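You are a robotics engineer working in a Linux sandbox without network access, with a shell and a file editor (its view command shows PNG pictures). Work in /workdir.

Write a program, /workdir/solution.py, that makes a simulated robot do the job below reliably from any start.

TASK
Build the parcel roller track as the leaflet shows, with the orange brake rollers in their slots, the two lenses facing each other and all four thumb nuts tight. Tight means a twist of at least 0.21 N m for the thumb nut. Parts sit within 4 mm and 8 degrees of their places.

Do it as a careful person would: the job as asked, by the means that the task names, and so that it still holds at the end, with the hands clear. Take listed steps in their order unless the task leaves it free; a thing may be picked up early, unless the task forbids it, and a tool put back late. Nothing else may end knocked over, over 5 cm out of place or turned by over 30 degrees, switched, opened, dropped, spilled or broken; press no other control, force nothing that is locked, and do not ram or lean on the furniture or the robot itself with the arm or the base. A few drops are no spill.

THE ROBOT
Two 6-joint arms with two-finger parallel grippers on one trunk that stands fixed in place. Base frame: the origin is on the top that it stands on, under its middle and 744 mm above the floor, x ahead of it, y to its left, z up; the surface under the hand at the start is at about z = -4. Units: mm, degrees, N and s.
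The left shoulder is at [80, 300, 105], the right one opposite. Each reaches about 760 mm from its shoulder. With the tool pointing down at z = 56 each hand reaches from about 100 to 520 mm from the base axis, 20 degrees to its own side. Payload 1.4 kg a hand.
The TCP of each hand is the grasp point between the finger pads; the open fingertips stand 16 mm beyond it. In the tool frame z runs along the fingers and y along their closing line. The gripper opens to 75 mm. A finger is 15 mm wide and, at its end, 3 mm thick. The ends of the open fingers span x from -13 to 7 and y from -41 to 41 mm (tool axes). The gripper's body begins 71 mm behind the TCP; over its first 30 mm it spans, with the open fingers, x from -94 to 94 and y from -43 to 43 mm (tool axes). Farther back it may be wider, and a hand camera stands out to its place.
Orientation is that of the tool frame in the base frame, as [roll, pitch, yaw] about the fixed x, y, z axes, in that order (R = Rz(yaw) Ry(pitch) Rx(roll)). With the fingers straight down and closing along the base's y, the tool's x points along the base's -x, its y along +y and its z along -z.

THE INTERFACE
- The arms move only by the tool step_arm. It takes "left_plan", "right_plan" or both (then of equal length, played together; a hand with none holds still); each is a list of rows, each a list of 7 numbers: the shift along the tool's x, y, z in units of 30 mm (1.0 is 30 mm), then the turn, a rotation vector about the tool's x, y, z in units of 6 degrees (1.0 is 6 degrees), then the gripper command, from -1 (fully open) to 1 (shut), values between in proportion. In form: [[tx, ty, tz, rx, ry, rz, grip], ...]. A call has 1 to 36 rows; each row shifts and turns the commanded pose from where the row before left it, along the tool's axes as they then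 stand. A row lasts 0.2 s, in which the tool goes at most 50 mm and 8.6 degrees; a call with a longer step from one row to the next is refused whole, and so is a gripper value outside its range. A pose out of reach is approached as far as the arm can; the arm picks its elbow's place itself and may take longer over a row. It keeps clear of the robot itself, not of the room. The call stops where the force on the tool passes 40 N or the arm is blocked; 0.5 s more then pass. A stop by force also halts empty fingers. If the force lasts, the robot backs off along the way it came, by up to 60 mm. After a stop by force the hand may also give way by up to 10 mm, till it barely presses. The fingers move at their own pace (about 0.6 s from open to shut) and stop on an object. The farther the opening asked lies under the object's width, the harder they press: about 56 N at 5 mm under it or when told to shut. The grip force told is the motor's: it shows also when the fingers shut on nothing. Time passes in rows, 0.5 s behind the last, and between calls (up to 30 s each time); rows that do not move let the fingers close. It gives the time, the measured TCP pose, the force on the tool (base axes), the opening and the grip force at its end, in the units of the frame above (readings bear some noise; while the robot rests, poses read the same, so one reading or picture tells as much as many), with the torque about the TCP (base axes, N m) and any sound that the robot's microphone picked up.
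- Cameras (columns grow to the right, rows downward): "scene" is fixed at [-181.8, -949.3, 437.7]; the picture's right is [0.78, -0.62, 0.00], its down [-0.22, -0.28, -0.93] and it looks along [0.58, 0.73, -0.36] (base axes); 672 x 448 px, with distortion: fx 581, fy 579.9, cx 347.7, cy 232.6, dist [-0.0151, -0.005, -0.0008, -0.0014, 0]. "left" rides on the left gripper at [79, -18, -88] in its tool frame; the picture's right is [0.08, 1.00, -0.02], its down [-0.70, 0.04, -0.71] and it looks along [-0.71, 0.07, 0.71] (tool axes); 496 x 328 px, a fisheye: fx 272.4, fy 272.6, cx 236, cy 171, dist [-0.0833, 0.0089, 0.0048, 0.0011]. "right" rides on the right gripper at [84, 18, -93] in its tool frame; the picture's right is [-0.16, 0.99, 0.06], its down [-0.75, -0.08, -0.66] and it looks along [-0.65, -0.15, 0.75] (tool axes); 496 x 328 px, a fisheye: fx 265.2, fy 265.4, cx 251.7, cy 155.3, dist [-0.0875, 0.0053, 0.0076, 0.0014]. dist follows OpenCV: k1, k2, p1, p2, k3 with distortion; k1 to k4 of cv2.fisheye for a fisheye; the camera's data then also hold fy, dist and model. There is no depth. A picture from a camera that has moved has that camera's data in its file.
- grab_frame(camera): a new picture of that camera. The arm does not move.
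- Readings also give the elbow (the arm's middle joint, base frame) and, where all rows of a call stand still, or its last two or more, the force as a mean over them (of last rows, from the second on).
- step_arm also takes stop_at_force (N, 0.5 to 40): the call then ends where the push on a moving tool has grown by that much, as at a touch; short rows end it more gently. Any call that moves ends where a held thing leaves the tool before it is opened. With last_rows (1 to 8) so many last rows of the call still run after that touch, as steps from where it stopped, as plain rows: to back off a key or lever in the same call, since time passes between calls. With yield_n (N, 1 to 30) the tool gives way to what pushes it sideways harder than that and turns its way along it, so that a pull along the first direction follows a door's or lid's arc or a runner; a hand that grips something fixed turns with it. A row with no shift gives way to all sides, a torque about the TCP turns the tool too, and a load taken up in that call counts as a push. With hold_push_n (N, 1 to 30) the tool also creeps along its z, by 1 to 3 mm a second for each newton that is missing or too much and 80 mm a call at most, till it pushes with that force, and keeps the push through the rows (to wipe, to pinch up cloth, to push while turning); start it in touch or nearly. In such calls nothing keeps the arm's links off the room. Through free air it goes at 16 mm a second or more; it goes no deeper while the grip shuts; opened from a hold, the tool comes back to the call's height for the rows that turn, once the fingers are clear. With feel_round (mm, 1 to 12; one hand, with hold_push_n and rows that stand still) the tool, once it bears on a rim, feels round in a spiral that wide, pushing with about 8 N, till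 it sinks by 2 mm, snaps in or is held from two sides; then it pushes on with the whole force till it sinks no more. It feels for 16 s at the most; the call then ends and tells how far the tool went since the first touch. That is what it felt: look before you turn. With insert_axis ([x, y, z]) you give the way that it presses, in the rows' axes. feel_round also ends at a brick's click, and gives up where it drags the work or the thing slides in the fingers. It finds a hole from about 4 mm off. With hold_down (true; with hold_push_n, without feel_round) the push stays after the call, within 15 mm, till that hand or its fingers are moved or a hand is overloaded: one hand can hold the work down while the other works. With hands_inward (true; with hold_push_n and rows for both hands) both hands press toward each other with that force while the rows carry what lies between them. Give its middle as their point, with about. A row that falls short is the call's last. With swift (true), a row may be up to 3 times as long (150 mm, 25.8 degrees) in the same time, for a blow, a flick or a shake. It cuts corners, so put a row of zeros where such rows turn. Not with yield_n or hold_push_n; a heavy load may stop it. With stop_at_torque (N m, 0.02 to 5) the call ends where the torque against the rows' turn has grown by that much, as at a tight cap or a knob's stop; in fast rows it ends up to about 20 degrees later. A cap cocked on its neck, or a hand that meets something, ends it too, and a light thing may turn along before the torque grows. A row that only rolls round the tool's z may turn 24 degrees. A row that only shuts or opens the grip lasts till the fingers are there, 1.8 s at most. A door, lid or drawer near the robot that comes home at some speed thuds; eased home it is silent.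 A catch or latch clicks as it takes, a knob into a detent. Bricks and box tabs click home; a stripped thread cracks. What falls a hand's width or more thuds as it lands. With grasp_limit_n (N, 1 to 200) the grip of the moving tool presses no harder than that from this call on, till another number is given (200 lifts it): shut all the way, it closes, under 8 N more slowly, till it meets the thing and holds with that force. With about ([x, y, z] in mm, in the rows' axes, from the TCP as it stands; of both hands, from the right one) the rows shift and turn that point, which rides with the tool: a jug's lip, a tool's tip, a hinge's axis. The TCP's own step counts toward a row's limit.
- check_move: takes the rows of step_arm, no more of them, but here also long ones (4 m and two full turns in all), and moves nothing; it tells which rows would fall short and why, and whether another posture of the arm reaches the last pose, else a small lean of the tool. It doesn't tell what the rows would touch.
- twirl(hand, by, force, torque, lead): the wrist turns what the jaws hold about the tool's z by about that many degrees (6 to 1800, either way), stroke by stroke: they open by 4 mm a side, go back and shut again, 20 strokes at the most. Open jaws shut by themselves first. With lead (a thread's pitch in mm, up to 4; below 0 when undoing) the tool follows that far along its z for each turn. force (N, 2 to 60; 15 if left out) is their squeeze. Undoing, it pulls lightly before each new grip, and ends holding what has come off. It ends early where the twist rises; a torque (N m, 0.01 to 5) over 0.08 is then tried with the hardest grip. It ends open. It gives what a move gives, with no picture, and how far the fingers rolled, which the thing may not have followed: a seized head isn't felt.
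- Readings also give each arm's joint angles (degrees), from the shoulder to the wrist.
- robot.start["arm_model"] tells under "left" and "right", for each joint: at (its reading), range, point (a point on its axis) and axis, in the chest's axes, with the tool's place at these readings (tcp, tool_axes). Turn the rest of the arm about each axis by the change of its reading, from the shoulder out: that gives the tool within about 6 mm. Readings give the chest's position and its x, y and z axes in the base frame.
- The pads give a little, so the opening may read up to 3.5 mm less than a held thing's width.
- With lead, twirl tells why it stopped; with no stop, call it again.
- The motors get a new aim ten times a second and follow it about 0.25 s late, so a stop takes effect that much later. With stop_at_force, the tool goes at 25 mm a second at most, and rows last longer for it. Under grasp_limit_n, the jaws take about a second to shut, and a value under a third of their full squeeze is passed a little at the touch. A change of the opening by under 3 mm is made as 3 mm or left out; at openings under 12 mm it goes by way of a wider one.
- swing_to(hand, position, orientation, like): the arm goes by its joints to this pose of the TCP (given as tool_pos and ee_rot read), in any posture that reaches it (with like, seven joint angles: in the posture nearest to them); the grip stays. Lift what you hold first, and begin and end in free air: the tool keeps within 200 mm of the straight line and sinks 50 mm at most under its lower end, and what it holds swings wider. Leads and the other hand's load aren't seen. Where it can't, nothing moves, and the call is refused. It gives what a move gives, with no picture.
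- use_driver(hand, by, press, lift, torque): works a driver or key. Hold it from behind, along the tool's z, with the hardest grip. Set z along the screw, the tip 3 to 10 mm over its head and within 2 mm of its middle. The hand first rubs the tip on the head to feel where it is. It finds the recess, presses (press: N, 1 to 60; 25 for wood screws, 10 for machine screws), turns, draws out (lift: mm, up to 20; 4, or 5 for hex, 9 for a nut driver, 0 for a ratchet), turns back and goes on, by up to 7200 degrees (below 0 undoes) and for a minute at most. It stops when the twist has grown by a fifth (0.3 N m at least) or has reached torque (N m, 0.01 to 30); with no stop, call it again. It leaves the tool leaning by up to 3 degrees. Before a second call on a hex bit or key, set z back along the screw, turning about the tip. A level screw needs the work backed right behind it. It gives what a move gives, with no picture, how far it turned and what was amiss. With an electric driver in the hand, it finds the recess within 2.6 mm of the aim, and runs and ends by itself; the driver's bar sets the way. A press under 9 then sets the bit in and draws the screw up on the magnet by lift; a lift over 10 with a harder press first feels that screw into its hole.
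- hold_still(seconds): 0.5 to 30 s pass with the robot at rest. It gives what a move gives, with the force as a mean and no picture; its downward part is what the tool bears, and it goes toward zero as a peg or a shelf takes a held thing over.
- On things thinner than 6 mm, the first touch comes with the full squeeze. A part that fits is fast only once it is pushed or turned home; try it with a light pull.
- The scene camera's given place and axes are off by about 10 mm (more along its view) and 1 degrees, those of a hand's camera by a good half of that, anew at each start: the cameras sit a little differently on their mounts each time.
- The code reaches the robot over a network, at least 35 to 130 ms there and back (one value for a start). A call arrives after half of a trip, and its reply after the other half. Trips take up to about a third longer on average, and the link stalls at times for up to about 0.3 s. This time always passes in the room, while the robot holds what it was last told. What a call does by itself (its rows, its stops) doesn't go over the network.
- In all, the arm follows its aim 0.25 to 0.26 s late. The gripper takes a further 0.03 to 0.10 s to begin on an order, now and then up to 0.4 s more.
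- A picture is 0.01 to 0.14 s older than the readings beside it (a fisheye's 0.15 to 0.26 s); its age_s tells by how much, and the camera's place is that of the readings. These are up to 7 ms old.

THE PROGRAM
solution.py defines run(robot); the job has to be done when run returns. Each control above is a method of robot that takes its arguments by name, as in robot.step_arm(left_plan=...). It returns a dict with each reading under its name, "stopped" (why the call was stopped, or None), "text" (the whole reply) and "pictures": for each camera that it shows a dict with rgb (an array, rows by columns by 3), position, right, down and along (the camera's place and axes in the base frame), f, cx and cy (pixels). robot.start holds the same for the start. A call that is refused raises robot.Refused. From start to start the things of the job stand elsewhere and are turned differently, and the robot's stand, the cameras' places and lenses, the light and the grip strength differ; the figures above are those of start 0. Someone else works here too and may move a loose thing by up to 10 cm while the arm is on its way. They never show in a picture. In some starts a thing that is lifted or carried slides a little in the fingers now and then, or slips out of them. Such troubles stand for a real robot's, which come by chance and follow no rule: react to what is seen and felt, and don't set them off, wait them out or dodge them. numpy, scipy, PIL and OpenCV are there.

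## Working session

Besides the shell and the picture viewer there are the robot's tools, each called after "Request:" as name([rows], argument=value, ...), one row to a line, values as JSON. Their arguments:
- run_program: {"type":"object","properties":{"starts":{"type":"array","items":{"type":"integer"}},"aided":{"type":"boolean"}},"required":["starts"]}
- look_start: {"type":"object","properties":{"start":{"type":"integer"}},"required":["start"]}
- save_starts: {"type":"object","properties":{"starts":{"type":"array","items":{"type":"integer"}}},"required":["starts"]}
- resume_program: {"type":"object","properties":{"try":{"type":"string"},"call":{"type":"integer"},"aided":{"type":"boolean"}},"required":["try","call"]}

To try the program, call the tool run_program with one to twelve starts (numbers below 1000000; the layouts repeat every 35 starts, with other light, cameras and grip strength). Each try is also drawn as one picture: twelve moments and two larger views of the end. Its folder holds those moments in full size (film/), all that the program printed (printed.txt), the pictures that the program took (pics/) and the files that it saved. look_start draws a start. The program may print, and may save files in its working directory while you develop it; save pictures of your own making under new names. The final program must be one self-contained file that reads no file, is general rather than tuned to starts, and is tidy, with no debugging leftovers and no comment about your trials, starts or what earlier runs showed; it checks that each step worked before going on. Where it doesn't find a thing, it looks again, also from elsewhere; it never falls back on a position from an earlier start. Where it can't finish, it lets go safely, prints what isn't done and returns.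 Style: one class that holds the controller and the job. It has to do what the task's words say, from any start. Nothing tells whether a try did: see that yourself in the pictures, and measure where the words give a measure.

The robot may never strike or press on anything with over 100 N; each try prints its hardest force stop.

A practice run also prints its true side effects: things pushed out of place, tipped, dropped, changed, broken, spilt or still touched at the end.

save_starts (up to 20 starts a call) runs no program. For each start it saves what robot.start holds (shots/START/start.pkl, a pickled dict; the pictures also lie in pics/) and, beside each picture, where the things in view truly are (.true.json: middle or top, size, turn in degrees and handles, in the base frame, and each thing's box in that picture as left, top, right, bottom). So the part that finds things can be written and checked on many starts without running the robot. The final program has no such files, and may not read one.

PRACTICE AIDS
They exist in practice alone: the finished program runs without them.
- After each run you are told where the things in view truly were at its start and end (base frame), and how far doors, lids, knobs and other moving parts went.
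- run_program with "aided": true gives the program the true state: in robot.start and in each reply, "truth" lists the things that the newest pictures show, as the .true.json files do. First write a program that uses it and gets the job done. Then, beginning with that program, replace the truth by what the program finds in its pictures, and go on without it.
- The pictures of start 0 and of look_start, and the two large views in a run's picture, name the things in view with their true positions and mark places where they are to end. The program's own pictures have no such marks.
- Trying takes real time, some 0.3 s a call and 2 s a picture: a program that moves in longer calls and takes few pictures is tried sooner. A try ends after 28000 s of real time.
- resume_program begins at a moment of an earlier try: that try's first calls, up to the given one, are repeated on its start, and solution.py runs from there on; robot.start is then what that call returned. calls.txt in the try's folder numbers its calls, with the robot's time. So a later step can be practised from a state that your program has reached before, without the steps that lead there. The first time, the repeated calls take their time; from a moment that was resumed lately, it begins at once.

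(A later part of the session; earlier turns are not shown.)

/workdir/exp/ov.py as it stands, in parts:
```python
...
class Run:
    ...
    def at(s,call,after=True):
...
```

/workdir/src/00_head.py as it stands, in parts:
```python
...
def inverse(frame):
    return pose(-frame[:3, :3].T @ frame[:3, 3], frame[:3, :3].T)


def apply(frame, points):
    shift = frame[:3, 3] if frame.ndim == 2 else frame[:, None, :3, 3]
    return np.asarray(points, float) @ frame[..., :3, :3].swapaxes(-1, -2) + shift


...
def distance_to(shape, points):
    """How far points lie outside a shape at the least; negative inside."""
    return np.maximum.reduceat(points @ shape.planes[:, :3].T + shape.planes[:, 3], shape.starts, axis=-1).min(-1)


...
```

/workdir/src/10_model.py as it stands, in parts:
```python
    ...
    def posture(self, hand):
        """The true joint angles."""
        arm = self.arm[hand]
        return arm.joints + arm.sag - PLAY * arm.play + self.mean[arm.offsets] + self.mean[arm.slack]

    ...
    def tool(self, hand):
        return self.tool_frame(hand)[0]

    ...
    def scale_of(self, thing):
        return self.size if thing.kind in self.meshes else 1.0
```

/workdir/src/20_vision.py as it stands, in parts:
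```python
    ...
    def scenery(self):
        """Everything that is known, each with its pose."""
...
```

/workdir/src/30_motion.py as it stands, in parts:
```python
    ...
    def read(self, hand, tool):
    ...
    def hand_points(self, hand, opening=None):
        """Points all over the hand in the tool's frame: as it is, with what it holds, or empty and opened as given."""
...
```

```bash
cd /workdir; grep -E "==|TROUBLE|after|inspect|BASE LOST" runs/024_start114/say.txt | cut -c1-170
```

```text
118 == rail left 2.32 [ 0.  0. -1.] [-0.    0.   21.12] [326.45 263.45] to [ 0. 69.] True t 275.9
152 after 0 0.82 [-0.13 -0.42  0.11  0.12  0.11 -0.06] base [  3.87 -28.76   0.     0.     0.    -1.77]
152 == rail right 2.59 [ 0.  0. -1.] [-0.    0.   21.16] [ 358.43 -147.68] to [  0. -69.] True t 343.4
192 after 0 0.81 [ 0.04 -0.76  0.52  0.1  -0.04 -0.04] base [  3.67 -28.15   0.     0.     0.    -1.62]
192 == roller left 1.76 [ 0.  0. -1.] [-0.  0. 10.] [167.85 477.48] to [-126.    0.] True t 424.1
226 after 0 0.8 [-0.57  0.69 -0.61 -0.02  0.08  0.09] base [  4.61 -28.3    0.     0.     0.    -1.55]
226 == roller right 2.17 [ 0.  0. -1.] [-0.  0. 10.] [ 237.37 -235.59] to [54.  0.] True t 498.8
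256 after 0 0.87 [-0.09 -0.55 -0.36  0.29  0.32 -0.15] base [  3.16 -29.11   0.     0.     0.    -1.7 ]
256 == roller right 2.04 [ 0.  0. -1.] [-0.  0. 10.] [ 250.69 -352.38] to [-18.   0.] True t 559.3
281 after 0 0.86 [ 0.11 -0.58 -0.04  0.32  0.21 -0.08] base [  3.33 -28.51   0.     0.     0.    -1.79]
281 == roller left 3.96 [-0.31  0.   -0.95] [3.09 0.   9.51] [180.44 361.86] to [126.   0.] True t 609.4
470 TROUBLE the roller doesn't go in
479 TROUBLE the roller was set down, to be taken afresh
490 == roller right 1.91 [ 0.  0. -1.] [-0.  0. 10.] [ 244.96 -290.96] to [126.   0.] True t 969.8
523 after 0 0.85 [-1.3   0.15 -0.73  0.11  0.28  0.02] base [  3.18 -27.31   0.     0.     0.    -1.88]
523 == roller left 3.9 [ 0.  0. -1.] [-0.  0. 10.] [358.48  57.27] to [-54.   0.] True t 1036.5
555 after 0 0.82 [-1.77 -0.9  -0.78  0.38  0.68 -0.07] base [  3.37 -27.66   0.     0.     0.    -1.85]
555 == roller right 6.57 [ 0.1   0.   -0.99] [-1.05  0.    9.95] [ 259.14 -409.67] to [-90.   0.] True t 1101.5
584 after 0 0.86 [-0.33  0.05 -0.35  0.2   0.38 -0.03] base [  2.64 -27.82   0.     0.     0.    -1.92]
584 == brake left 7.52 [ 0.  0. -1.] [-0.  0. 10.] [175.89 422.  ] to [18.  0.] True t 1158.4
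611 after 0 0.91 [-0.55 -0.58  0.59  0.01 -0.24  0.23] base [  2.99 -27.74   0.     0.     0.    -1.83]
611 == brake left 9.89 [-0.31  0.   -0.95] [3.09 0.   9.51] [188.37 305.2 ] to [90.  0.] True t 1213.3
643 after 0 0.91 [-2.03 -0.43  0.22  0.22 -0.51  0.07] base [  2.62 -27.5    0.     0.     0.    -1.78]
643 == bar right 2.36 [ 0.  0. -1.] [-0.    0.   23.16] [ 445.63 -227.18] to [  0. -69.] True t 1274.4
682 after 0 0.87 [ 0.35 -0.47  0.32  0.16 -0.25 -0.27] base [  2.59 -27.47   0.     0.     0.    -1.82]
682 == bar left 3.19 [ 0.  0. -1.] [-0.    0.   23.16] [386.6  264.41] to [ 0. 69.] True t 1350.7
743 after 1 0.96 [ 0.1   0.14  0.38 -0.48 -0.07  0.  ] base [  2.83 -27.72   0.     0.     0.    -1.68]
743 == nut left 2.13 [ 0.  0. -1.] [-0.    0.   22.13] [488.88 288.71] to [-156.  -69.] True t 1449.3
784 after 1 0.62 [-0.21 -0.4   0.57  0.04 -0.03 -0.01] base [  3.87 -27.64   0.     0.     0.    -1.82]
784 == strokes left [-0.1   0.   -0.99] [-200. -470.]
870 == nut left 2.46 [-0.1   0.   -0.99] [ 1.15  0.   22.08] [-30.83 378.34] to [-156.   69.] True t 1769.9
894 TROUBLE the nut can't be reached by the fingers
905 == nut left 2.42 [ 0.  0. -1.] [-0.    0.   22.14] [-31.76 379.72] to [-156.   69.] True t 1835.8
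936 TROUBLE the nut can't be reached by the fingers
947 == nut left 2.4 [-0.1   0.   -0.99] [ 1.15  0.   22.08] [-32.37 379.25] to [-156.   69.] True t 1916.4
972 TROUBLE the nut can't be reached by the fingers
983 == nut left 2.36 [-0.1   0.   -0.99] [ 1.15  0.   22.08] [-33.02 379.42] to [-156.   69.] True t 1981.2
1009 TROUBLE the nut can't be reached by the fingers
1020 == nut left 2.25 [ 0.  0. -1.] [-0.    0.   22.15] [-33.69 379.87] to [-156.   69.] True t 2052.8
1050 TROUBLE the nut can't be reached by the fingers
1061 == nut left 2.33 [-0.1   0.   -0.99] [ 1.15  0.   22.09] [-33.53 379.42] to [-156.   69.] True t 2127.7
1087 TROUBLE the nut can't be reached by the fingers
1098 == nut left 2.3 [-0.1   0.   -0.99] [ 1.15  0.   22.09] [-33.43 379.24] to [-156.   69.] True t 2190.8
1123 TROUBLE the nut can't be reached by the fingers
1134 == nut left 2.22 [ 0.  0. -1.] [-0.    0.   22.15] [-33.94 380.11] to [-156.   69.] True t 2263.6
1165 TROUBLE the nut can't be reached by the fingers
1176 == nut left 2.39 [-0.1   0.   -0.99] [ 1.15  0.   22.09] [-32.74 379.59] to [-156.   69.] True t 2338.0
1201 TROUBLE the nut can't be reached by the fingers
1212 == nut left 2.23 [-0.1   0.   -0.99] [ 1.15  0.   22.09] [-34.68 378.92] to [-156.   69.] True t 2409.0
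1238 TROUBLE the nut can't be reached by the fingers
1250 == nut left 2.11 [ 0.  0. -1.] [-0.    0.   22.15] [-35.51 380.35] to [-156.   69.] True t 2485.5
1309 after 2 0.75 [ 0.69 -0.19  0.57 -0.64  0.    0.06] base [  2.88 -28.08   0.     0.     0.    -1.61]
1309 == strokes left [-0.21  0.   -0.98] [-175. -430.]
1413 == nut right 3.2 [-0.1   0.   -0.99] [ 1.15  0.   22.09] [ 206.15 -573.49] to [156. -69.] True t 2875.4
1467 after 2 0.65 [ 0.15  0.08  0.86  0.22 -0.4   0.17] base [  1.75 -28.33   0.     0.     0.    -1.68]
1467 == strokes right [-0.21  0.   -0.98] [ -85. -350.]
1585 == nut right 3.23 [ 0.41  0.   -0.91] [-4.47  0.   21.19] [ 615.12 -333.24] to [156.  69.] True t 3292.2
1590 TROUBLE the nut isn't where it should be
1600 == nut right 2.39 [ 0.21  0.   -0.98] [-2.29  0.   21.9 ] [ 559.81 -339.94] to [156.  69.] True t 3322.3
1629 after 0 0.65 [-1.23 -0.7   0.76 -1.08  0.72  0.12] base [  2.55 -28.17   0.     0.     0.    -1.69]
1629 == strokes right [-0.1   0.   -0.99] [-120. -360.]
1736 == reflector left 2.8 [-0.   -0.1  -0.99] [ 0.    0.73 43.42] [  8.79 454.56] to [-185.   69.] True t 3670.0
1772 after 0 0.93 [ 0.25  0.75 -0.08 -0.11 -0.14  1.04] base [  2.36 -28.3    0.     0.     0.    -1.57]
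1775 == sensor left 0.78 [ 0.  0. -1.] [-0.    0.   43.46] [312.56 552.37] to [339.41 153.92] False t 3753.0
1793 == sensor right 2.77 [ 0.    0.41 -0.91] [-0.   -2.85 42.85] [339.51 153.12] to [-185.  -69.] True t 3793.2
1829 after 0 0.94 [-0.03  0.73 -0.46  0.59 -0.1   0.31] base [  2.37 -29.07   0.     0.     0.    -1.73]
1829 == stop right 0.82 [ 0.  0. -1.] [-0.    0.   65.76] [ 217.77 -501.44] to [186.   0.] True t 3866.3
2029 TROUBLE the stop doesn't go in
2040 TROUBLE the stop was set down, to be taken afresh
2131 TROUBLE no stop is seen
2211 TROUBLE no hand can bring the stop to its place
2211 TROUBLE no hand can bring the stop to its place
2211 TROUBLE no hand can bring the stop to its place
2211 TROUBLE no hand can bring the stop to its place
2211 TROUBLE no hand can bring the stop to its place
2211 TROUBLE no hand can bring the stop to its place
2211 TROUBLE no hand can bring the stop to its place
2211 TROUBLE no hand can bring the stop to its place
2211 TROUBLE no hand can bring the stop to its place
```

```bash
cd /workdir; for s in 105 106 107 108 109 112 116 117; do echo $s $(ls runs/024_start$s | tr '\n' ' '); done; wc runs/024_start112/say.txt; tail -3 runs/024_start112/calls.txt | cut -c1-200; ls runs/024_start110/pics | wc -l; cut -d' ' -f1-6 runs/024_start110/calls.txt | head -5;  ls -la --time-style=full-iso runs/024_start11{0,1,2,3,4}/film.png; ls -ld --time-style=full-iso runs/024_start10*; free -m; nproc
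```

```text
105 pics printed.txt say.txt solution.py
106 pics printed.txt say.txt solution.py
107 pics printed.txt say.txt solution.py
108 pics printed.txt say.txt solution.py
109 pics printed.txt say.txt solution.py
112 calls.txt film film.png pics printed.txt say.txt solution.py
116 pics printed.txt say.txt solution.py
117 pics printed.txt say.txt solution.py
0 0 0 runs/024_start112/say.txt
82 136.8 s step_arm
83 138.6 s step_arm
84 139.3 s swing_to
618
1 4.0 s step_arm
2 4.8 s swing_to
3 9.1 s step_arm
4 9.9 s swing_to
5 16.1 s step_arm
-rw-r--r-- 1 agent agent 1516329 1970-01-01 00:00:00.000000000 +0000 runs/024_start110/film.png
-rw-r--r-- 1 agent agent 1494499 1970-01-01 00:00:00.000000000 +0000 runs/024_start111/film.png
-rw-r--r-- 1 agent agent 1536671 1970-01-01 00:00:00.000000000 +0000 runs/024_start112/film.png
-rw-r--r-- 1 agent agent 1344255 1970-01-01 00:00:00.000000000 +0000 runs/024_start113/film.png
-rw-r--r-- 1 agent agent 1438011 1970-01-01 00:00:00.000000000 +0000 runs/024_start114/film.png
drwxr-xr-x 4 agent agent 4096 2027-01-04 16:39:18.364760842 +0000 runs/024_start105
drwxr-xr-x 4 agent agent 4096 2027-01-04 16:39:46.596762192 +0000 runs/024_start106
drwxr-xr-x 4 agent agent 4096 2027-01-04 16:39:46.180762172 +0000 runs/024_start107
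drwxr-xr-x 4 agent agent 4096 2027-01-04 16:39:16.960760775 +0000 runs/024_start108
drwxr-xr-x 4 agent agent 4096 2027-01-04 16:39:18.200760834 +0000 runs/024_start109
               total        used        free      shared  buff/cache   available
Mem:            3984         370        3538          13         303        3614
Swap:              0           0           0
2
```

View /workdir/runs/024_start110/film.png

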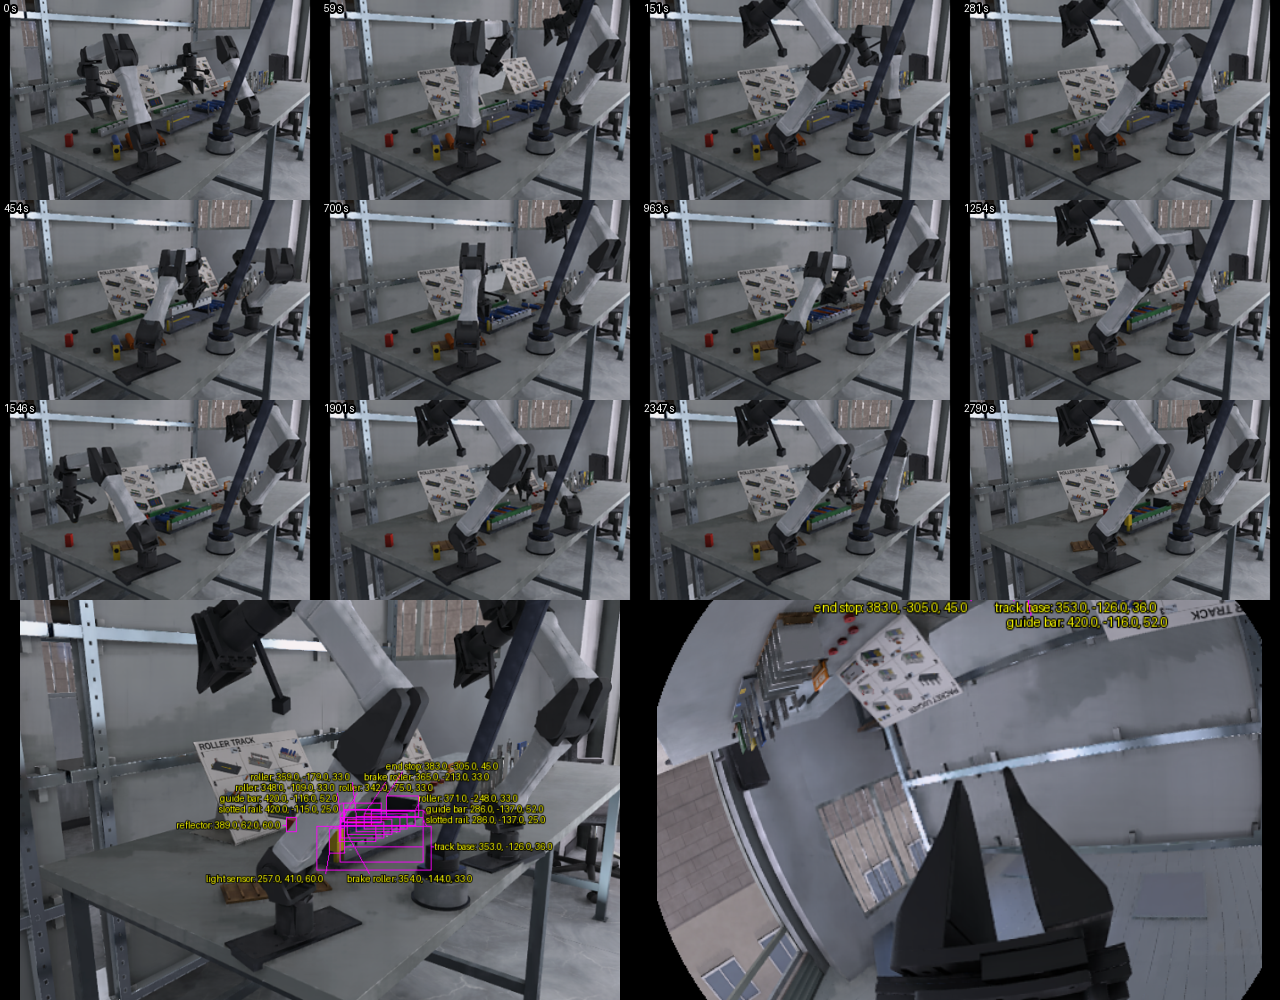

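```bash
cd /workdir; cat exp/off.py; cat exp/t11.py; cat exp/ov.py; cat tools/ed.py
```

```text
import glob,pickle,sys
_s=''.join(open(f).read() for f in sorted(glob.glob('src/*.py')))+open('dev/common.py').read()+open('dev/aid.py').read()
open('tmp/eng.py','w').write(_s);exec(compile(_s,'tmp/eng.py','exec'))
def job(st): return Dev(Record(start=pickle.load(open(f'shots/{st}/start.pkl','rb')),Refused=KeyError))
def things(s):
    import json;best=[]
    for c in ('scene','left','right'):
        for t in json.load(open(f'shots/{s}/pics/000_{c}.true.json'))['things']:
            if not any(b['name']==t['name'] and b['centre']==t['centre'] for b in best): best.append(t)
    return best
def load_pic(path):
    import json;d=json.load(open(path.replace('.png','.json')));d=d.get('camera_data',d);d['rgb']=cv2.imread(path)[...,::-1];return d
def shot_of(j,path,width=None):
    h='left' if 'left' in path else 'right';p=load_pic(path)
    if width is not None:j.arm[h].width=width
    j.read(h,j.camera_pose(p)@inverse(j.arm[h].camera.local));return j.develop(h,p)
SV=[0,1,4,6,8,10,13,14,15,16,18,23]
def album(st,run='021'):
    al,start=pickle.load(open(glob.glob(f'runs/{run}_start{st}/album.pkl')[0],'rb'));j=Dev(Record(start=start,Refused=KeyError));shots=[]
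    for h,p,T,W in al:
        for o in HANDS: j.arm[o].width=W[o];j.read(o,T[o])
        shots.append(j.develop(h,p))
    return j,shots
def calibrated(st):
    j,shots=album(st);j.restore(f'tmp/cp_0000_cal{st}.pkl')
    j.prepare(shots)
    return j,shots
def par(f,L):
    from multiprocessing import Pool
    cv2.setNumThreads(1)
    return list(Pool(2).imap(f,L))
def surveyed(st,name='all'):
    j,shots=album(st);H={h:j.arm[h].hull for h in HANDS};j.restore(f'tmp/cp_0000_{name}{st}.pkl')
    for h in HANDS:j.arm[h].hull=H[h]
    j.prepare(shots)
    return j,shots
def topview(j,shots,label='',level=0.0):
    for s in shots:
        for k in range(3): s.layers[k]=np.ascontiguousarray(s.rgb[...,k])
    im=np.dstack([j.gather(shots,k,j.grid(BENCH,level)) for k in (2,1,0)])
    im=(np.clip(im/200,0,1)**.8*255).astype(np.uint8).copy()
    for p,F in j.scenery():
        if p.parent in HANDS: continue
        c=apply(F,j.scale_of(p)*p.mesh.corners)[:,:2];c=((c-[BENCH[0][0],BENCH[1][0]])/CELL)[:,::-1]
        cv2.polylines(im,[cv2.convexHull(np.round(c).astype(np.int32))],True,(255,0,255),1)
    im=im[::-1,::-1].copy();cv2.putText(im,str(label),(5,20),0,.7,(0,255,255),2);return im
def sheet(R,cols,path='tmp/a.png'):
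    R=list(R)+[R[0]*0]*(-len(R)%cols);cv2.imwrite(path,np.vstack([np.hstack(R[i:i+cols]) for i in range(0,len(R),cols)]))
def rel_err(j,T,p):
    b=[t for t in T if t['name']=='track base'][0];Bt=pose([*b['centre'][:2],0],rot([0,0,b['yaw']]))
    tr=[apply(inverse(Bt),t['centre'])[:2] for t in T if KN[t['name']]==p.kind];q=(inverse(j.where(j.base))@j.where(p))[:2,3]
    return min([np.linalg.norm(q-c) for c in tr],default=-1)
from off import *
def f(st):
    j,shots=calibrated(st);T=things(st);t0=time.time();out=[];j.find_leaflets(shots)
    for k in sys.argv[1:] or ['rail','bar','roller','brake','sensor','reflector','stop','nut']:
        n=SIGNS[k].count;F=j.find(shots,k,BENCH,n);tr=[t['centre'][:2] for t in T if KN[t['name']]==k]
        e=max([rel_err(j,T,p) for p in F],default=-1)
        R=sorted(j.trials,key=lambda t:-t[0]);out.append(f"{k[:3]}{len(F)} e{e:.0f} "+'/'.join(f'{t[2]:.2f}*{t[0]/t[2]:.2f}'.replace('0.','.') for t in R[n-1:n+1]))
    print(st,' | '.join(out),round(time.time()-t0),flush=True)
    j.find_racks(shots);os.chdir('tmp');j.checkpoint(f'all{st}');os.chdir('..')
    return topview(j,shots,st)
sheet(par(f,SV),3)
# overlay viewer: ov.py run cols zoom call call ... (calls: nearest picture at or before; a-b ranges); env RAW=1 no overlay
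exec(open('exp/off.py').read())
import os
class Run:
    def __init__(s,run):
        s.dir='runs/'+run;s.r=pickle.load(open(s.dir+'/rec.pkl','rb'));s.snaps=[n for n in s.r['notes'] if n['what']=='snap']
        cps=sorted(glob.glob(s.dir+'/cp_*.pkl'));st=int(run.split('start')[1].split('_')[0])
        s.j=j=Dev.__new__(Dev);j.notes=[];j.out=sys.stdout;j.robot=Record(log=[]);j.restore(cps[0]);j.reply={}
        for a in j.arm.values(): a.bias=getattr(a,"bias",slice(-6,None))
        s.pics=sorted((p for p in glob.glob(s.dir+'/pics/*.png') if not os.path.basename(p).startswith('000')),key=lambda p:int(os.path.basename(p).split('_')[0]))
        j.meshes={k:mesh(v) for k,v in kit_solids().items()};j.report=lambda *a:None
    def at(s,call,after=True):
        k=max(i for i,n in enumerate(s.snaps) if n['call']<=call);n=s.snaps[k];j=s.j
        j.parts=[]
        for kind,par_,local,delta in n['parts']:
            j.parts.append(Record(kind=kind,parent=j.parts[0] if par_=='base' else par_,local=local,delta=delta,mesh=j.meshes[kind],share=None,sides=np.zeros(4)))
        j.base=j.parts[0];m=n.get('after',n['mean']) if after else n['mean']
        m=np.append(m,np.zeros(6));j.mean=m.copy();j.cov=n['cov'].astype(float) if 'cov' in n else np.eye(len(m))*1e-4
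        for (h,a),x,w in zip(j.arm.items(),n['stance'],n['widths']): a.joints,a.sag,a.play=x;a.width=w;a.fingers.mesh=finger_mesh(round(w))
        path=s.pics[k-len(s.snaps)];assert n['hand'] in path
        s.note=n;return j.develop(n['hand'],load_pic(path))
if __name__=='__main__' and 'ov.py' in sys.argv[0]:
    R=Run(sys.argv[1]);cols,z=int(sys.argv[2]),float(sys.argv[3]);ims=[]
    calls=[]
    for a in sys.argv[4:]:
        calls+=[n['call'] for n in R.snaps if int(a.split('-')[0])<=n['call']<=int(a.split('-')[1])] if '-' in a else [int(a)]
    for c in calls:
        sh=R.at(c)
        if os.environ.get('RAW'): R.j.parts=[];R.j.furniture=[]
        R.j.furniture=[];im=draw(R.j,sh,z)[::-1,::-1].copy();cv2.putText(im,f"{R.note['call']} {sh.hand}",(4,16),0,.55,(0,255,255),1);ims.append(im)
    sheet(ims,cols)
def sub(path,*pairs):
    path='src/'+path if '/' not in path else path
    s=open(path).read()
    for a,b in zip(pairs[::2],pairs[1::2]):
        assert s.count(a)==1,(path,s.count(a),a[:70]);s=s.replace(a,b)
    open(path,'w').write(s)
def span(path,a,b,new):
    """replace from a up to (not including) b; b None = end"""
    path='src/'+path if '/' not in path else path
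    s=open(path).read();assert s.count(a)==1,(path,s.count(a),a);i=s.index(a);k=len(s) if b is None else s.index(b,i+1)
    open(path,'w').write(s[:i]+new+s[k:])
```

```bash
cd /workdir; awk '$1>=281 && $1<=345' runs/024_start114/say.txt | cut -c1-190; echo; awk '$1>=870 && $1<=940' runs/024_start114/say.txt | cut -c1-190; echo;  awk '$1>=1829 && $1<=1900' runs/024_start114/say.txt | cut -c1-190
```

```text
281 after 0 0.86 [ 0.11 -0.58 -0.04  0.32  0.21 -0.08] base [  3.33 -28.51   0.     0.     0.    -1.79]
281 == roller left 3.96 [-0.31  0.   -0.95] [3.09 0.   9.51] [180.44 361.86] to [126.   0.] True t 609.4
290 at grip 0.91 [-1.02  0.41  0.22  0.47  0.02 -0.11]
291 width 27.4 28.33
293 held 0.89 [-0.18 -0.13  0.02  0.04 -0.24 -0.19]
297 hover [-0.9  3.3 48.8 -0.9  3.3 51.1] sd 0.6 sh [0.85 0.68] [-0.  -0.2 -0.3  0.  -0.5 -0.1] [-0. -0. -0.] [0.4, 2.7, -1.9]
299 near [-1.   0.6 27.9 -0.9 -0.1 28.8] sd 0.6 sh [0.86 0.68] [-0.  -0.2 -0.5 -0.  -0.4 -0.1] [-0.  -0.1 -0. ] [0.5, -2.8, 0.4]
303 set [-0.2 -0.  26.1 -0.2  0.4 26.4] sd 0.7 sh [0.84 0.7 ] [-0.  -0.2 -0.4 -0.  -0.4 -0. ] [-0.  -0.1 -0. ] [-0.3, 0.2, -0.2]
304 in [ 0.1  1.  17.7  0.1  0.2 18.2] sd 0.9 sh [0.84 0.7 ] [-0.  -0.2 -0.4 -0.  -0.4 -0. ] [-0.  -0.1 -0. ] [-0.7, -0.5, -0.3]
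306 sunk15 [ 0.1  0.3 16.3  0.1  0.2 15.9] sd 0.6 sh [0.8  0.63] [-0.  -0.2 -0.5 -0.1 -0.4  0. ] [-0.  -0.1 -0. ] [-0.3, 1.0, 0.5]
309 down [ 0.2  0.  16.3  0.3 -0.2 15.5] sd 0.6 sh [0.77 0.66] [ 0.  -0.2 -0.5 -0.1 -0.4  0.1] [-0.  -0.1 -0. ] [-0.6, -0.3, 2.6]
312 down [ 0.8  0.1 15.   0.9 -1.1 14.9] sd 0.6 sh [0.76 0.64] [-0.  -0.2 -0.4 -0.1 -0.4  0.1] [-0.  -0.1 -0. ] [-0.3, 0.3, 0.0]
315 down [ 0.7  1.  14.5  0.9 -1.4 14.9] sd 0.6 sh [0.8  0.62] [-0.  -0.1 -0.5 -0.1 -0.4  0.1] [-0.  -0.1 -0. ] [1.5, 0.6, -1.6]
317 near [-2.1 -1.  29.1 -2.2  0.2 29.4] sd 0.6 sh [0.79 0.62] [-0.1 -0.2 -0.5 -0.  -0.5  0.1] [-0.  -0.1 -0. ] [-0.4, -0.3, -1.1]
325 set [ 0.   0.9 27.4  0.1  0.7 25. ] sd 0.9 sh [0.81 0.61] [-0.  -0.2 -0.5 -0.1 -0.5  0.1] [-0.  -0.1 -0. ] [-0.1, -0.6, -0.8]
326 in [-0.   1.2 20.2  0.   1.1 17.9] sd 0.9 sh [0.81 0.61] [-0.  -0.2 -0.5 -0.1 -0.5  0.1] [-0.  -0.1 -0. ] [0.0, 0.8, 0.7]
328 sunk15 [ 1.8  2.6 15.5  1.9  1.3 15.2] sd 0.6 sh [0.78 0.6 ] [-0.  -0.2 -0.5 -0.  -0.5  0.1] [-0.  -0.1 -0. ] [0.8, 0.9, -0.4]
331 down [ 2.6  1.9 16.5  2.7  0.7 14.7] sd 0.6 sh [0.78 0.65] [ 0.  -0.2 -0.4 -0.  -0.4  0.1] [-0.  -0.1 -0. ] [-0.3, 1.5, -1.3]
334 down [ 2.1  2.  15.8  2.3  0.5 14.6] sd 0.6 sh [0.77 0.66] [ 0.  -0.2 -0.4 -0.  -0.4  0.1] [-0. -0. -0.] [-0.1, -0.9, 2.0]
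337 down [ 1.3  3.2 13.1  1.6  0.2 14.3] sd 0.6 sh [0.76 0.64] [-0.  -0.2 -0.4  0.  -0.4  0.1] [-0. -0. -0.] [-0.1, 2.1, -0.7]
339 near [-4.9 -2.7 30.3 -5.1 -0.2 30. ] sd 0.6 sh [0.81 0.67] [ 0.1 -0.2 -0.2 -0.  -0.2  0.1] [-0. -0. -0.] [0.1, 0.5, -1.2]
339 watch1 [-4.9 -2.7 30.3 -5.1 -0.2 30. ] sd 0.6 sh [0.81 0.67] [ 0.1 -0.2 -0.2 -0.  -0.2  0.1] [-0. -0. -0.] [0.1, 0.5, -1.2]

870 == nut left 2.46 [-0.1   0.   -0.99] [ 1.15  0.   22.08] [-30.83 378.34] to [-156.   69.] True t 1769.9
880 at grip 0.72 [ 4.18 -1.1  -0.53  0.27 -0.69  0.18]
887 at grip 0.77 [ 3.96 -0.93 -0.19  0.32 -0.25 -0.09]
894 at grip 0.75 [ 4.68 -4.    0.68  0.03 -0.59  0.4 ]
894 TROUBLE the nut can't be reached by the fingers
905 == nut left 2.42 [ 0.  0. -1.] [-0.    0.   22.14] [-31.76 379.72] to [-156.   69.] True t 1835.8
917 at grip 0.83 [ 4.   -0.95 -0.31  0.58 -1.2  -0.19]
926 at grip 0.79 [ 3.37 -2.84 -0.07 -0.68 -0.45  0.16]
936 at grip 0.83 [ 3.51 -3.88  0.36 -0.67 -0.72  0.14]
936 TROUBLE the nut can't be reached by the fingers

1829 after 0 0.94 [-0.03  0.73 -0.46  0.59 -0.1   0.31] base [  2.37 -29.07   0.     0.     0.    -1.73]
1829 == stop right 0.82 [ 0.  0. -1.] [-0.    0.   65.76] [ 217.77 -501.44] to [186.   0.] True t 3866.3
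1836 at grip 0.59 [-0.78  0.62 -0.81 -0.12  0.06 -0.06]
1837 width 7.4 8.1
1839 held 0.84 [ 1.14 -0.01  0.06  0.08 -0.35 -0.16]
1842 hover [ 3.1  2.3 48.3  3.   2.7 48.8] sd 0.7 sh [0.5  0.57] [ 1.2 -0.2  0.1 -0.1 -0.4 -0.1] [0.3 0.  0.1] [0.9, 0.7, -0.9]
1844 near [-0.5 -0.  30.1 -0.5 -0.6 30. ] sd 0.7 sh [0.67 0.41] [ 1.1 -0.3 -0.  -0.2 -0.3 -0.1] [0.3 0.  0.1] [-0.3, -0.4, -1.2]
1847 set [-0.5 -0.5 25.9 -0.5  0.1 24.5] sd 0.7 sh [0.71 0.33] [ 1.1 -0.4 -0.  -0.3 -0.4 -0.1] [0.3 0.  0.1] [-0.6, -0.8, -1.2]
1848 in [-1.3 -0.4 19.9 -1.4 -0.2 16. ] sd 0.9 sh [0.71 0.33] [ 1.1 -0.4 -0.  -0.3 -0.4 -0.1] [0.3 0.  0.1] [0.5, -0.2, -0.1]
1850 sunk13 [-8.5 -1.7 27.3 -8.8 -3.4 19. ] sd 0.8 sh [0.72 0.67] [-8.  -1.3 10.1 -2.1  4.8 -0.8] [0.3 0.  0.1] [-0.3, -0.9, -0.6]
1852 sunk13 [-8.3 -2.3 16.7 -8.4 -2.9 13.3] sd 0.7 sh [0.69 0.73] [-8.5 -1.3 10.1 -2.2  4.9 -0.7] [ 0.3 -0.1  0.1] [-0.4, 0.5, -0.4]
1855 down [-5.5 -1.9 10.6 -5.5 -2.   8.8] sd 0.8 sh [0.63 0.78] [-8.1 -1.4  9.5 -2.2  4.7 -0.6] [ 0.3 -0.   0.1] [0.4, -0.1, 1.9]
1858 down [-4.6 -1.8 10.  -4.7 -1.8  8.4] sd 0.8 sh [0.65 0.75] [-7.7 -1.3  9.4 -2.2  4.8 -0.6] [ 0.4 -0.   0.1] [1.1, 0.4, 2.7]
1861 down [-4.3 -1.7 10.1 -4.3 -1.8  8.5] sd 0.8 sh [0.73 0.72] [-7.9 -1.3  9.8 -2.2  4.8 -0.5] [ 0.3 -0.   0.1] [2.0, 0.0, 2.6]
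1863 near [ 4.8 -1.1 25.9  4.7 -0.7 30.8] sd 0.8 sh [0.56 0.48] [-3.1 -2.9 10.5 -3.2  1.8 -0.2] [ 0.3 -0.   0.1] [0.1, -0.6, -1.8]
1865 set [ 0.2  0.3 24.8  0.3 -0.2 25.9] sd 0.8 sh [0.77 0.44] [-3.4 -0.4 12.8 -1.7  1.4 -0.2] [ 0.4 -0.   0.1] [-0.2, -0.1, -1.9]
1866 in [-0.4 -0.7 18.2 -0.4 -1.1 16.8] sd 1.1 sh [0.77 0.44] [-3.4 -0.4 12.8 -1.7  1.4 -0.2] [ 0.4 -0.   0.1] [0.2, 0.5, -0.8]
1868 sunk13 [-0.7 -1.1 14.3 -0.7 -0.6 14.1] sd 0.9 sh [0.72 0.7 ] [-3.6 -0.6 12.8 -1.9  1.6 -0.1] [ 0.3 -0.   0.1] [-0.6, 0.1, 0.4]
1871 down [-1.4 -0.5 13.9 -1.4 -0.6 14.3] sd 0.9 sh [0.71 0.72] [-3.8 -0.6 12.9 -2.   1.7 -0. ] [ 0.3 -0.   0.1] [0.8, 0.7, 2.5]
1874 down [-1.7 -1.2 13.4 -1.8 -0.9 13.8] sd 0.9 sh [0.73 0.79] [-4.1 -0.7 12.7 -2.   1.9 -0. ] [ 0.3 -0.   0.1] [-0.2, 0.7, 2.2]
1877 down [-2.4 -0.7 14.1 -2.4 -0.9 13.5] sd 0.9 sh [0.71 0.71] [-4.9 -0.7 12.8 -2.1  2.4  0. ] [ 0.3 -0.   0.1] [1.5, -0.4, 2.1]
1879 near [-0.5 -0.4 27.5 -0.5 -0.5 29. ] sd 0.7 sh [0.78 0.58] [-3.5 -0.4 13.5 -1.8  1.3  0. ] [ 0.3 -0.   0.1] [-0.3, 0.4, -1.8]
1882 watch2 [ 1.  -0.5 28.9  1.  -0.6 28.4] sd 0.4 sh [0.51 0.53] [-2.2 -0.4 13.9 -1.8  2.4 -0. ] [-0.9 -0.5 -1. ] [0.5, 0.0, -0.1]
1885 set [-0.6 -0.8 25.7 -0.6 -0.6 23.4] sd 0.4 sh [0.49 0.49] [-2.5 -0.4 14.1 -1.7  2.7 -0.1] [-0.6 -0.5 -1.3] [-0.5, -0.6, -1.9]
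1886 in [-0.3  0.1 20.1 -0.4 -0.2 16. ] sd 0.8 sh [0.49 0.49] [-2.5 -0.4 14.1 -1.7  2.7 -0.1] [-0.6 -0.5 -1.3] [0.5, 0.1, -0.6]
1889 sunk13 [-0.1 -0.9 14.2 -0.1 -0.7 14.4] sd 0.4 sh [0.58 0.5 ] [-3.  -0.5 14.3 -1.6  3.1 -0.1] [-0.5 -0.6 -1.4] [0.6, 0.1, 0.8]
1892 down [ 0.7 -0.3 12.6  0.7 -0.3 14.3] sd 0.6 sh [0.71 0.69] [-2.3 -0.6 14.  -1.6  2.5 -0. ] [-0.4 -0.8 -1.4] [0.4, 0.3, 2.3]
1895 down [ 0.  -0.5 13.4  0.  -0.5 14.8] sd 0.6 sh [0.73 0.66] [-2.  -0.6 14.  -1.7  2.3 -0. ] [-0.4 -0.8 -1.4] [1.6, 0.9, 2.3]
1898 down [ 0.1 -0.6 13.1  0.  -0.5 14.7] sd 0.7 sh [0.72 0.61] [-2.  -0.6 14.  -1.7  2.3 -0. ] [-0.4 -0.8 -1.4] [0.4, 0.6, 2.3]
1900 near [ 0.2 -0.9 28.4  0.2 -0.9 28.2] sd 0.5 sh [0.79 0.67] [-2.3 -0.5 14.  -1.6  2.6 -0. ] [-0.4 -0.8 -1.4] [-1.2, -0.6, -1.5]
```

```bash
cd /workdir; OMP_NUM_THREADS=1 python3 exp/ov.py 024_start114 2 1.5 303 312 1847 1850 1861 1882
```

```text
(no output)
```

View /workdir/tmp/a.png

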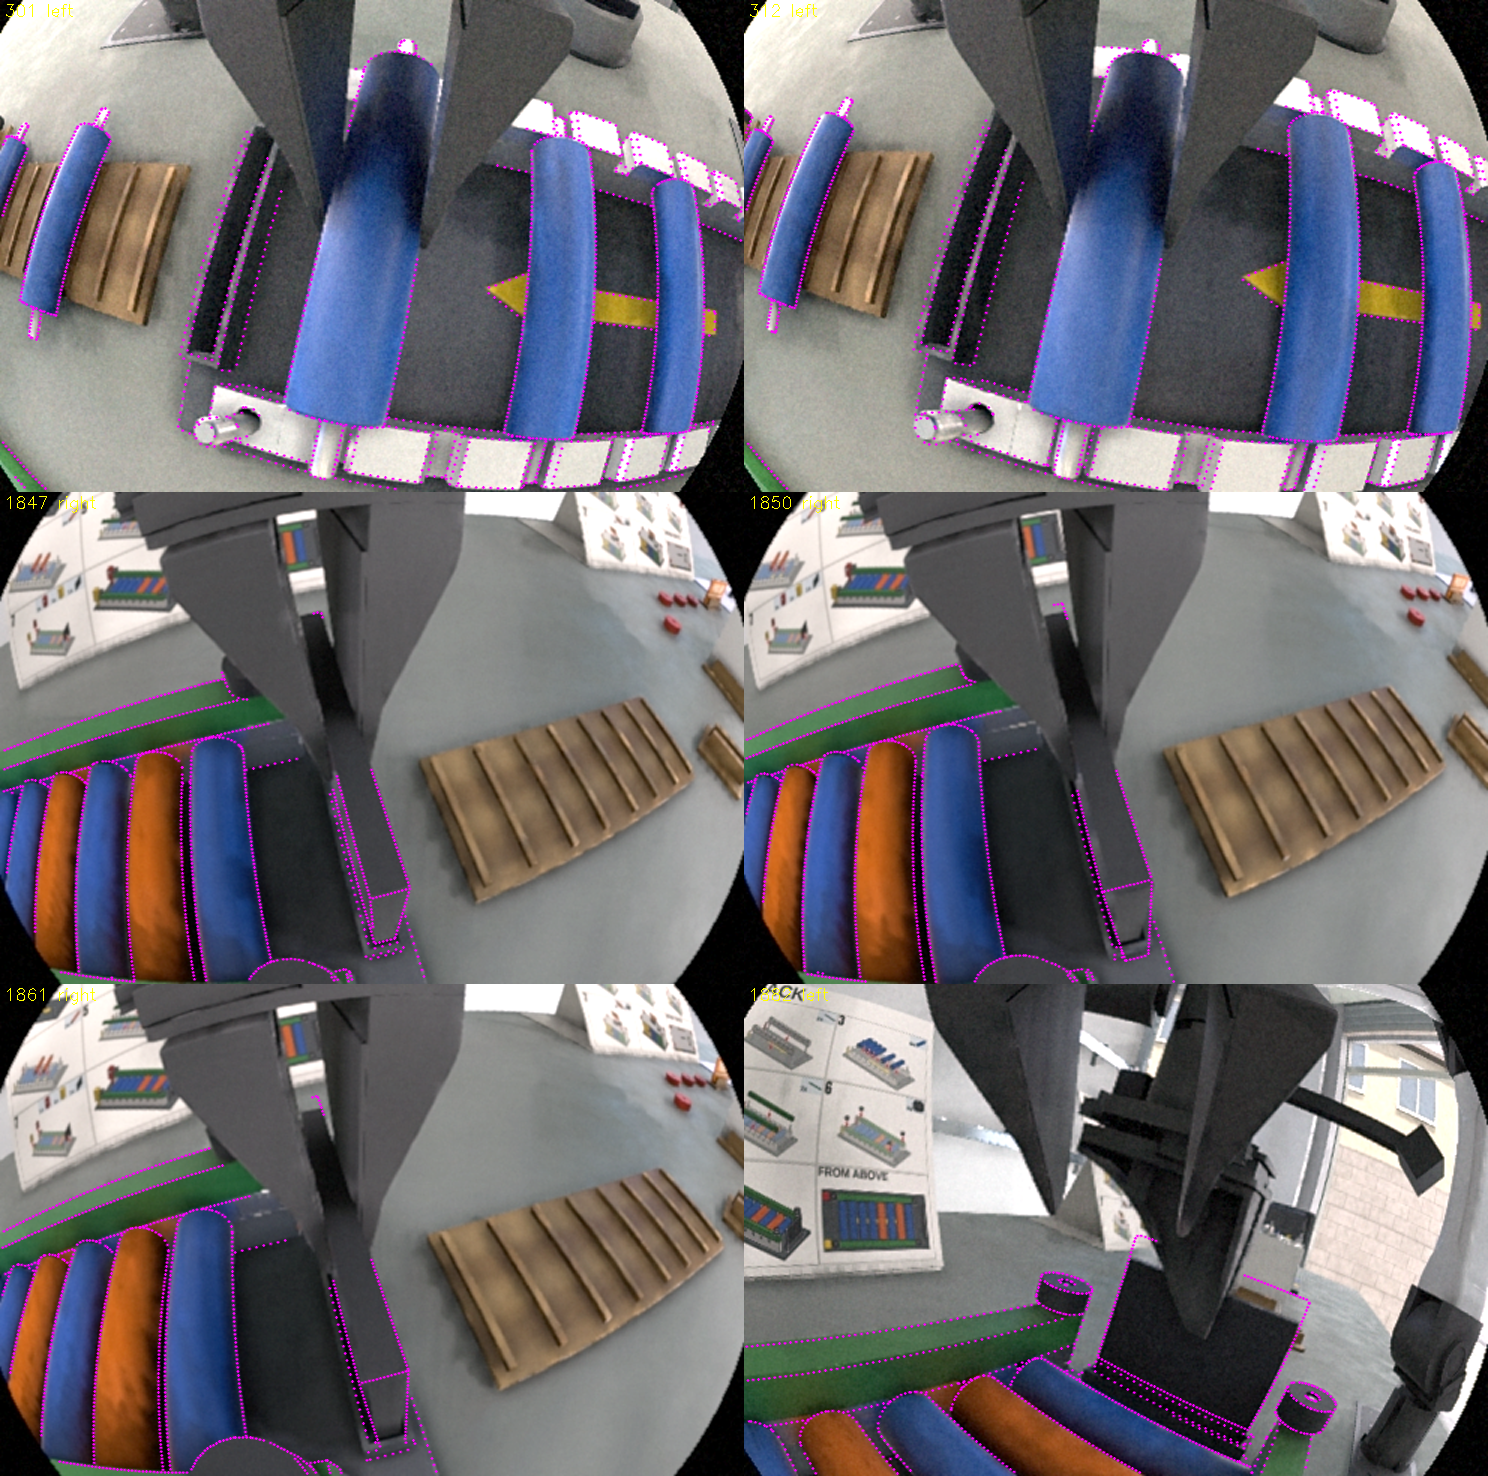

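```bash
cd /workdir; awk '$1>=345 && $1<=480' runs/024_start114/say.txt | grep -E "down|watch" | cut -c1-150; cat > exp/v1.py <<'E'
exec(open('exp/ov.py').read())
R=Run('024_start114');j=R.j
for c in (306,312,315,337):
    sh=R.at(c);h=sh.hand;print(c,j.posture(h),j.tool(h)[:3,3],j.arm[h].joints, j.size,j.bench)
    P=apply(j.tool(h),j.hand_points(h))
    for t,F in j.scenery():
        if t.parent==h: continue
        d=distance_to(t.mesh,apply(inverse(F),P)/j.scale_of(t))
        if d.min()<25: print('  ',t.kind,d.min().round(1),j.hand_points(h)[d.argmin()])
    for p in j.parts:
        if p.parent is j.base: print('    ',p.kind,j.mean[p.delta])
for k in range(303,316):
    n,a,r=R.r['log'][k];print(k+1,n,r.get('left_tool_pos'),r.get('left_ee_rot'),r.get('left_joint angles'),r['text'][:0])
E
OMP_NUM_THREADS=1 python3 exp/v1.py; RAW=1 OMP_NUM_THREADS=1 python3 exp/ov.py 024_start114 2 2 312 315 337 400
```

```text
352 down [ 0.6 -1.9 15.5  0.6 -2.1 15. ] sd 0.6 sh [0.76 0.65] [-0.  -0.2 -0.3  0.  -0.4  0.2] [-0. -0. -0.] [-0.4, -0.5, 1.4]
355 down [ 0.7 -1.8 14.9  0.8 -2.4 15. ] sd 0.6 sh [0.77 0.67] [-0.1 -0.2 -0.4  0.  -0.5  0.2] [-0. -0. -0.] [0.8, 0.5, 0.8]
358 down [ 0.7 -1.7 15.8  0.7 -2.7 15. ] sd 0.6 sh [0.77 0.68] [-0.1 -0.2 -0.4 -0.  -0.5  0.3] [-0. -0. -0.] [0.1, 1.4, -0.7]
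368 down [-1.8  0.9 17.2 -1.9  2.  15.8] sd 0.6 sh [0.79 0.67] [ 0.2 -0.3 -0.2  0.  -0.   0.2] [-0. -0. -0.] [0.0, 0.7, 0.1]
371 down [-1.7  1.6 15.6 -1.7  1.7 15.6] sd 0.6 sh [0.77 0.66] [ 0.2 -0.3 -0.2  0.  -0.1  0.2] [-0. -0. -0.] [-0.6, 0.8, -1.0]
374 down [-1.9  2.2 13.  -1.8  1.6 15.3] sd 0.6 sh [0.78 0.66] [ 0.4 -0.3 -0.   0.1  0.3  0.3] [-0. -0. -0.] [0.6, -0.1, -0.6]
387 down [ 1.8 -1.2 20.6  1.8 -0.8 15.3] sd 0.6 sh [0.79 0.65] [ 0.1 -0.3 -0.2  0.1 -0.4  0.1] [-0. -0. -0.] [-0.1, 2.0, -0.2]
390 down [ 1.4 -1.4 14.9  1.5 -2.  14.6] sd 0.6 sh [0.76 0.65] [ 0.  -0.2 -0.2  0.1 -0.4  0.2] [-0.  0. -0.] [0.5, 0.0, 1.1]
393 down [ 1.  -0.  13.5  1.2 -2.3 14.6] sd 0.6 sh [0.72 0.65] [-0.  -0.2 -0.2  0.1 -0.4  0.2] [-0.  0. -0.] [0.1, 1.7, -0.6]
395 watch1 [-4.2 -1.8 30.9 -4.3 -0.4 29.3] sd 0.6 sh [0.81 0.66] [ 0.4 -0.3 -0.1  0.   0.1  0.3] [-0.  0. -0.] [0.7, -0.1, -0.9]
406 down [ 2.4 -1.1 19.5  2.5 -0.8 15. ] sd 0.6 sh [0.78 0.65] [ 0.1 -0.3 -0.1 -0.  -0.4  0.3] [-0.  0. -0.] [0.5, 2.0, 0.8]
409 down [ 1.5 -0.3 16.6  1.6 -1.2 14.6] sd 0.6 sh [0.77 0.68] [ 0.1 -0.2 -0.2 -0.  -0.4  0.2] [-0.  0. -0.] [-0.5, -0.5, 2.5]
412 down [ 1.9  0.7 13.2  2.1 -1.3 14.8] sd 0.6 sh [0.76 0.65] [ 0.  -0.2 -0.2 -0.1 -0.4  0.2] [-0.  0. -0.] [0.1, 0.6, -1.2]
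425 down [ 0.9 -0.5 16.2  0.9 -0.8 15.2] sd 0.6 sh [0.75 0.68] [ 0.  -0.3 -0.2 -0.1 -0.5  0.2] [-0.  0. -0.] [-0.8, 2.3, -0.6]
428 down [ 0.3 -0.4 14.9  0.4 -1.  14.9] sd 0.6 sh [0.74 0.64] [ 0.  -0.3 -0.2 -0.1 -0.5  0.2] [-0.  0. -0.] [0.5, 0.4, 0.6]
431 down [ 1.7  0.7 14.9  1.9 -1.1 15.1] sd 0.6 sh [0.76 0.67] [ 0.1 -0.3 -0.1 -0.1 -0.4  0.2] [-0.  0. -0.] [-0.4, 1.1, -0.4]
445 down [ 2.6  1.2 16.7  2.8 -0.7 14.5] sd 0.6 sh [0.78 0.63] [ 0.1 -0.3 -0.1 -0.1 -0.4  0.2] [-0.  0. -0.] [0.7, 1.6, 3.4]
448 down [ 2.3  1.1 15.7  2.5 -0.7 14.4] sd 0.6 sh [0.76 0.66] [ 0.1 -0.3 -0.1 -0.1 -0.4  0.2] [-0.  0. -0.] [-0.6, 0.1, 2.1]
451 down [ 1.7  2.2 12.5  2.  -1.1 14.1] sd 0.6 sh [0.75 0.67] [ 0.1 -0.3 -0.1 -0.1 -0.4  0.2] [-0.  0. -0.] [0.3, -0.6, -1.1]
453 watch1 [-2.3 -4.  34.7 -2.5 -1.6 34.6] sd 0.6 sh [0.79 0.61] [ 0.1 -0.3 -0.  -0.1 -0.4  0.2] [ 0.  0. -0.] [0.6, -0.1, -0.6]
464 down [ 0.7 -1.7 15.6  0.7 -2.5 15. ] sd 0.6 sh [0.77 0.67] [ 0.1 -0.3 -0.1 -0.1 -0.4  0.3] [-0.  0. -0.] [-0.8, 0.5, 1.3]
467 down [ 0.5 -1.4 15.2  0.6 -2.8 14.8] sd 0.6 sh [0.77 0.63] [ 0.1 -0.2 -0.1 -0.1 -0.4  0.2] [ 0.  0. -0.] [-0.7, 0.9, 1.7]
470 down [-1.  -0.5 12.7 -0.8 -3.1 14. ] sd 0.6 sh [0.77 0.64] [ 0.6 -0.3  0.1 -0.1  0.2  0.3] [-0.  0. -0.] [-0.1, 0.5, -0.8]
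479 TROUBLE the roller was set down, to be taken afresh
306 [-80.7   32.97  80.24  65.16 -17.81  94.75] [ 218.38 -101.9    66.2 ] [-80.56  32.55  79.98  60.37 -16.32  93.73] 1.0124109708931792 1.6786003864286787
   base 10.8 [-56.   15.7 -40. ]
     rail [ 0.03 -0.29  0.84 -0.3  -0.07  0.06]
     rail [ 0.04 -0.9   1.04  0.72 -0.14 -0.09]
     roller [ 0.78 -0.55  0.01  0.07 -0.03  0.01]
     roller [-1.69  0.09  0.39  0.68  0.2   0.24]
     roller [-0.16 -0.54  0.37  0.97  0.11 -0.04]
312 [-80.55  32.53  81.17  63.82 -17.54  94.5 ] [ 219.03 -102.51   65.09] [-80.37  32.13  80.86  59.07 -15.93  93.47] 1.0125088562740656 1.7309307867110297
   base 10.0 [-56.   15.7 -40. ]
   rail 24.2 [-32.  -15.7 -20. ]
     rail [ 0.05 -0.25  0.82 -0.29 -0.07  0.06]
     rail [ 0.07 -0.83  1.02  0.7  -0.13 -0.07]
     roller [ 0.88 -0.56  0.03  0.02 -0.06  0.04]
     roller [-1.67  0.08  0.36  0.68  0.19  0.24]
     roller [-0.13 -0.6   0.31  1.39  0.03 -0.01]
315 [-80.52  32.44  81.32  63.65 -17.38  94.05] [ 218.91 -102.15   64.77] [-80.47  32.1   80.91  58.95 -15.92  93.09] 1.0125014069983413 1.6938539857758086
   base 9.9 [-56.   15.7 -40. ]
   rail 23.9 [-32.  -15.7 -20. ]
     rail [ 0.07 -0.24  0.81 -0.28 -0.08  0.07]
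     rail [ 0.08 -0.78  1.01  0.7  -0.13 -0.05]
     roller [ 0.91 -0.57  0.02 -0.01 -0.07  0.04]
     roller [-1.66  0.08  0.35  0.68  0.19  0.24]
     roller [-0.11 -0.62  0.27  1.42  0.02  0.  ]
337 [-80.32  32.19  81.89  63.42 -17.    94.02] [ 219.11 -100.15   64.19] [-80.2   31.77  81.48  58.78 -15.4   93.18] 1.0126638043137601 2.0667840661126986
   base 11.3 [-56.   15.7 -40. ]
   rail 23.3 [-32.  -15.7 -20. ]
     rail [ 0.15 -0.14  0.74 -0.24 -0.06  0.09]
     rail [ 0.1  -0.52  0.99  0.75 -0.13  0.01]
     roller [ 1.01 -0.65  0.01 -0.25 -0.18  0.06]
     roller [-1.61  0.04  0.31  0.69  0.17  0.27]
     roller [ 0.04 -0.72  0.2   1.94 -0.11  0.07]
304 step_arm [220.4, -120.8, 71.1] [175.9, -16.3, 7.5] [80.5, 34.6, 0.0, 76.2, 64.3, 106.1, -93.4] 
305 step_arm [220.2, -121.2, 69.8] [173.6, -16.5, 7.7] [80.5, 32.6, 0.0, 79.9, 60.4, 106.2, -93.7] 
306 grab_frame None None None 
307 step_arm [220.0, -121.5, 68.7] [173.0, -16.5, 7.9] [80.5, 32.2, 0.0, 80.8, 59.3, 106.2, -93.7] 
308 step_arm [220.1, -121.6, 69.8] [173.0, -16.6, 7.9] [80.6, 32.1, 0.0, 80.7, 59.4, 106.3, -93.7] 
309 grab_frame None None None 
310 step_arm [221.4, -121.9, 68.4] [172.8, -16.6, 8.1] [80.4, 32.2, 0.0, 81.0, 58.9, 106.2, -93.7] 
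311 step_arm [220.2, -122.1, 68.8] [172.7, -16.1, 8.3] [80.4, 32.1, 0.0, 80.8, 59.1, 105.8, -93.5] 
312 grab_frame None None None 
313 step_arm [220.3, -122.6, 69.1] [172.7, -17.2, 8.0] [80.8, 32.2, 0.0, 81.0, 58.8, 106.9, -93.6] 
314 step_arm [219.8, -122.0, 68.5] [172.5, -15.9, 8.7] [80.4, 32.1, 0.0, 80.9, 59.0, 105.6, -93.1] 
315 grab_frame None None None 
316 step_arm [217.4, -121.5, 82.8] [174.4, -16.5, 6.7] [80.8, 32.5, 0.0, 76.9, 64.0, 106.1, -94.2] 
```

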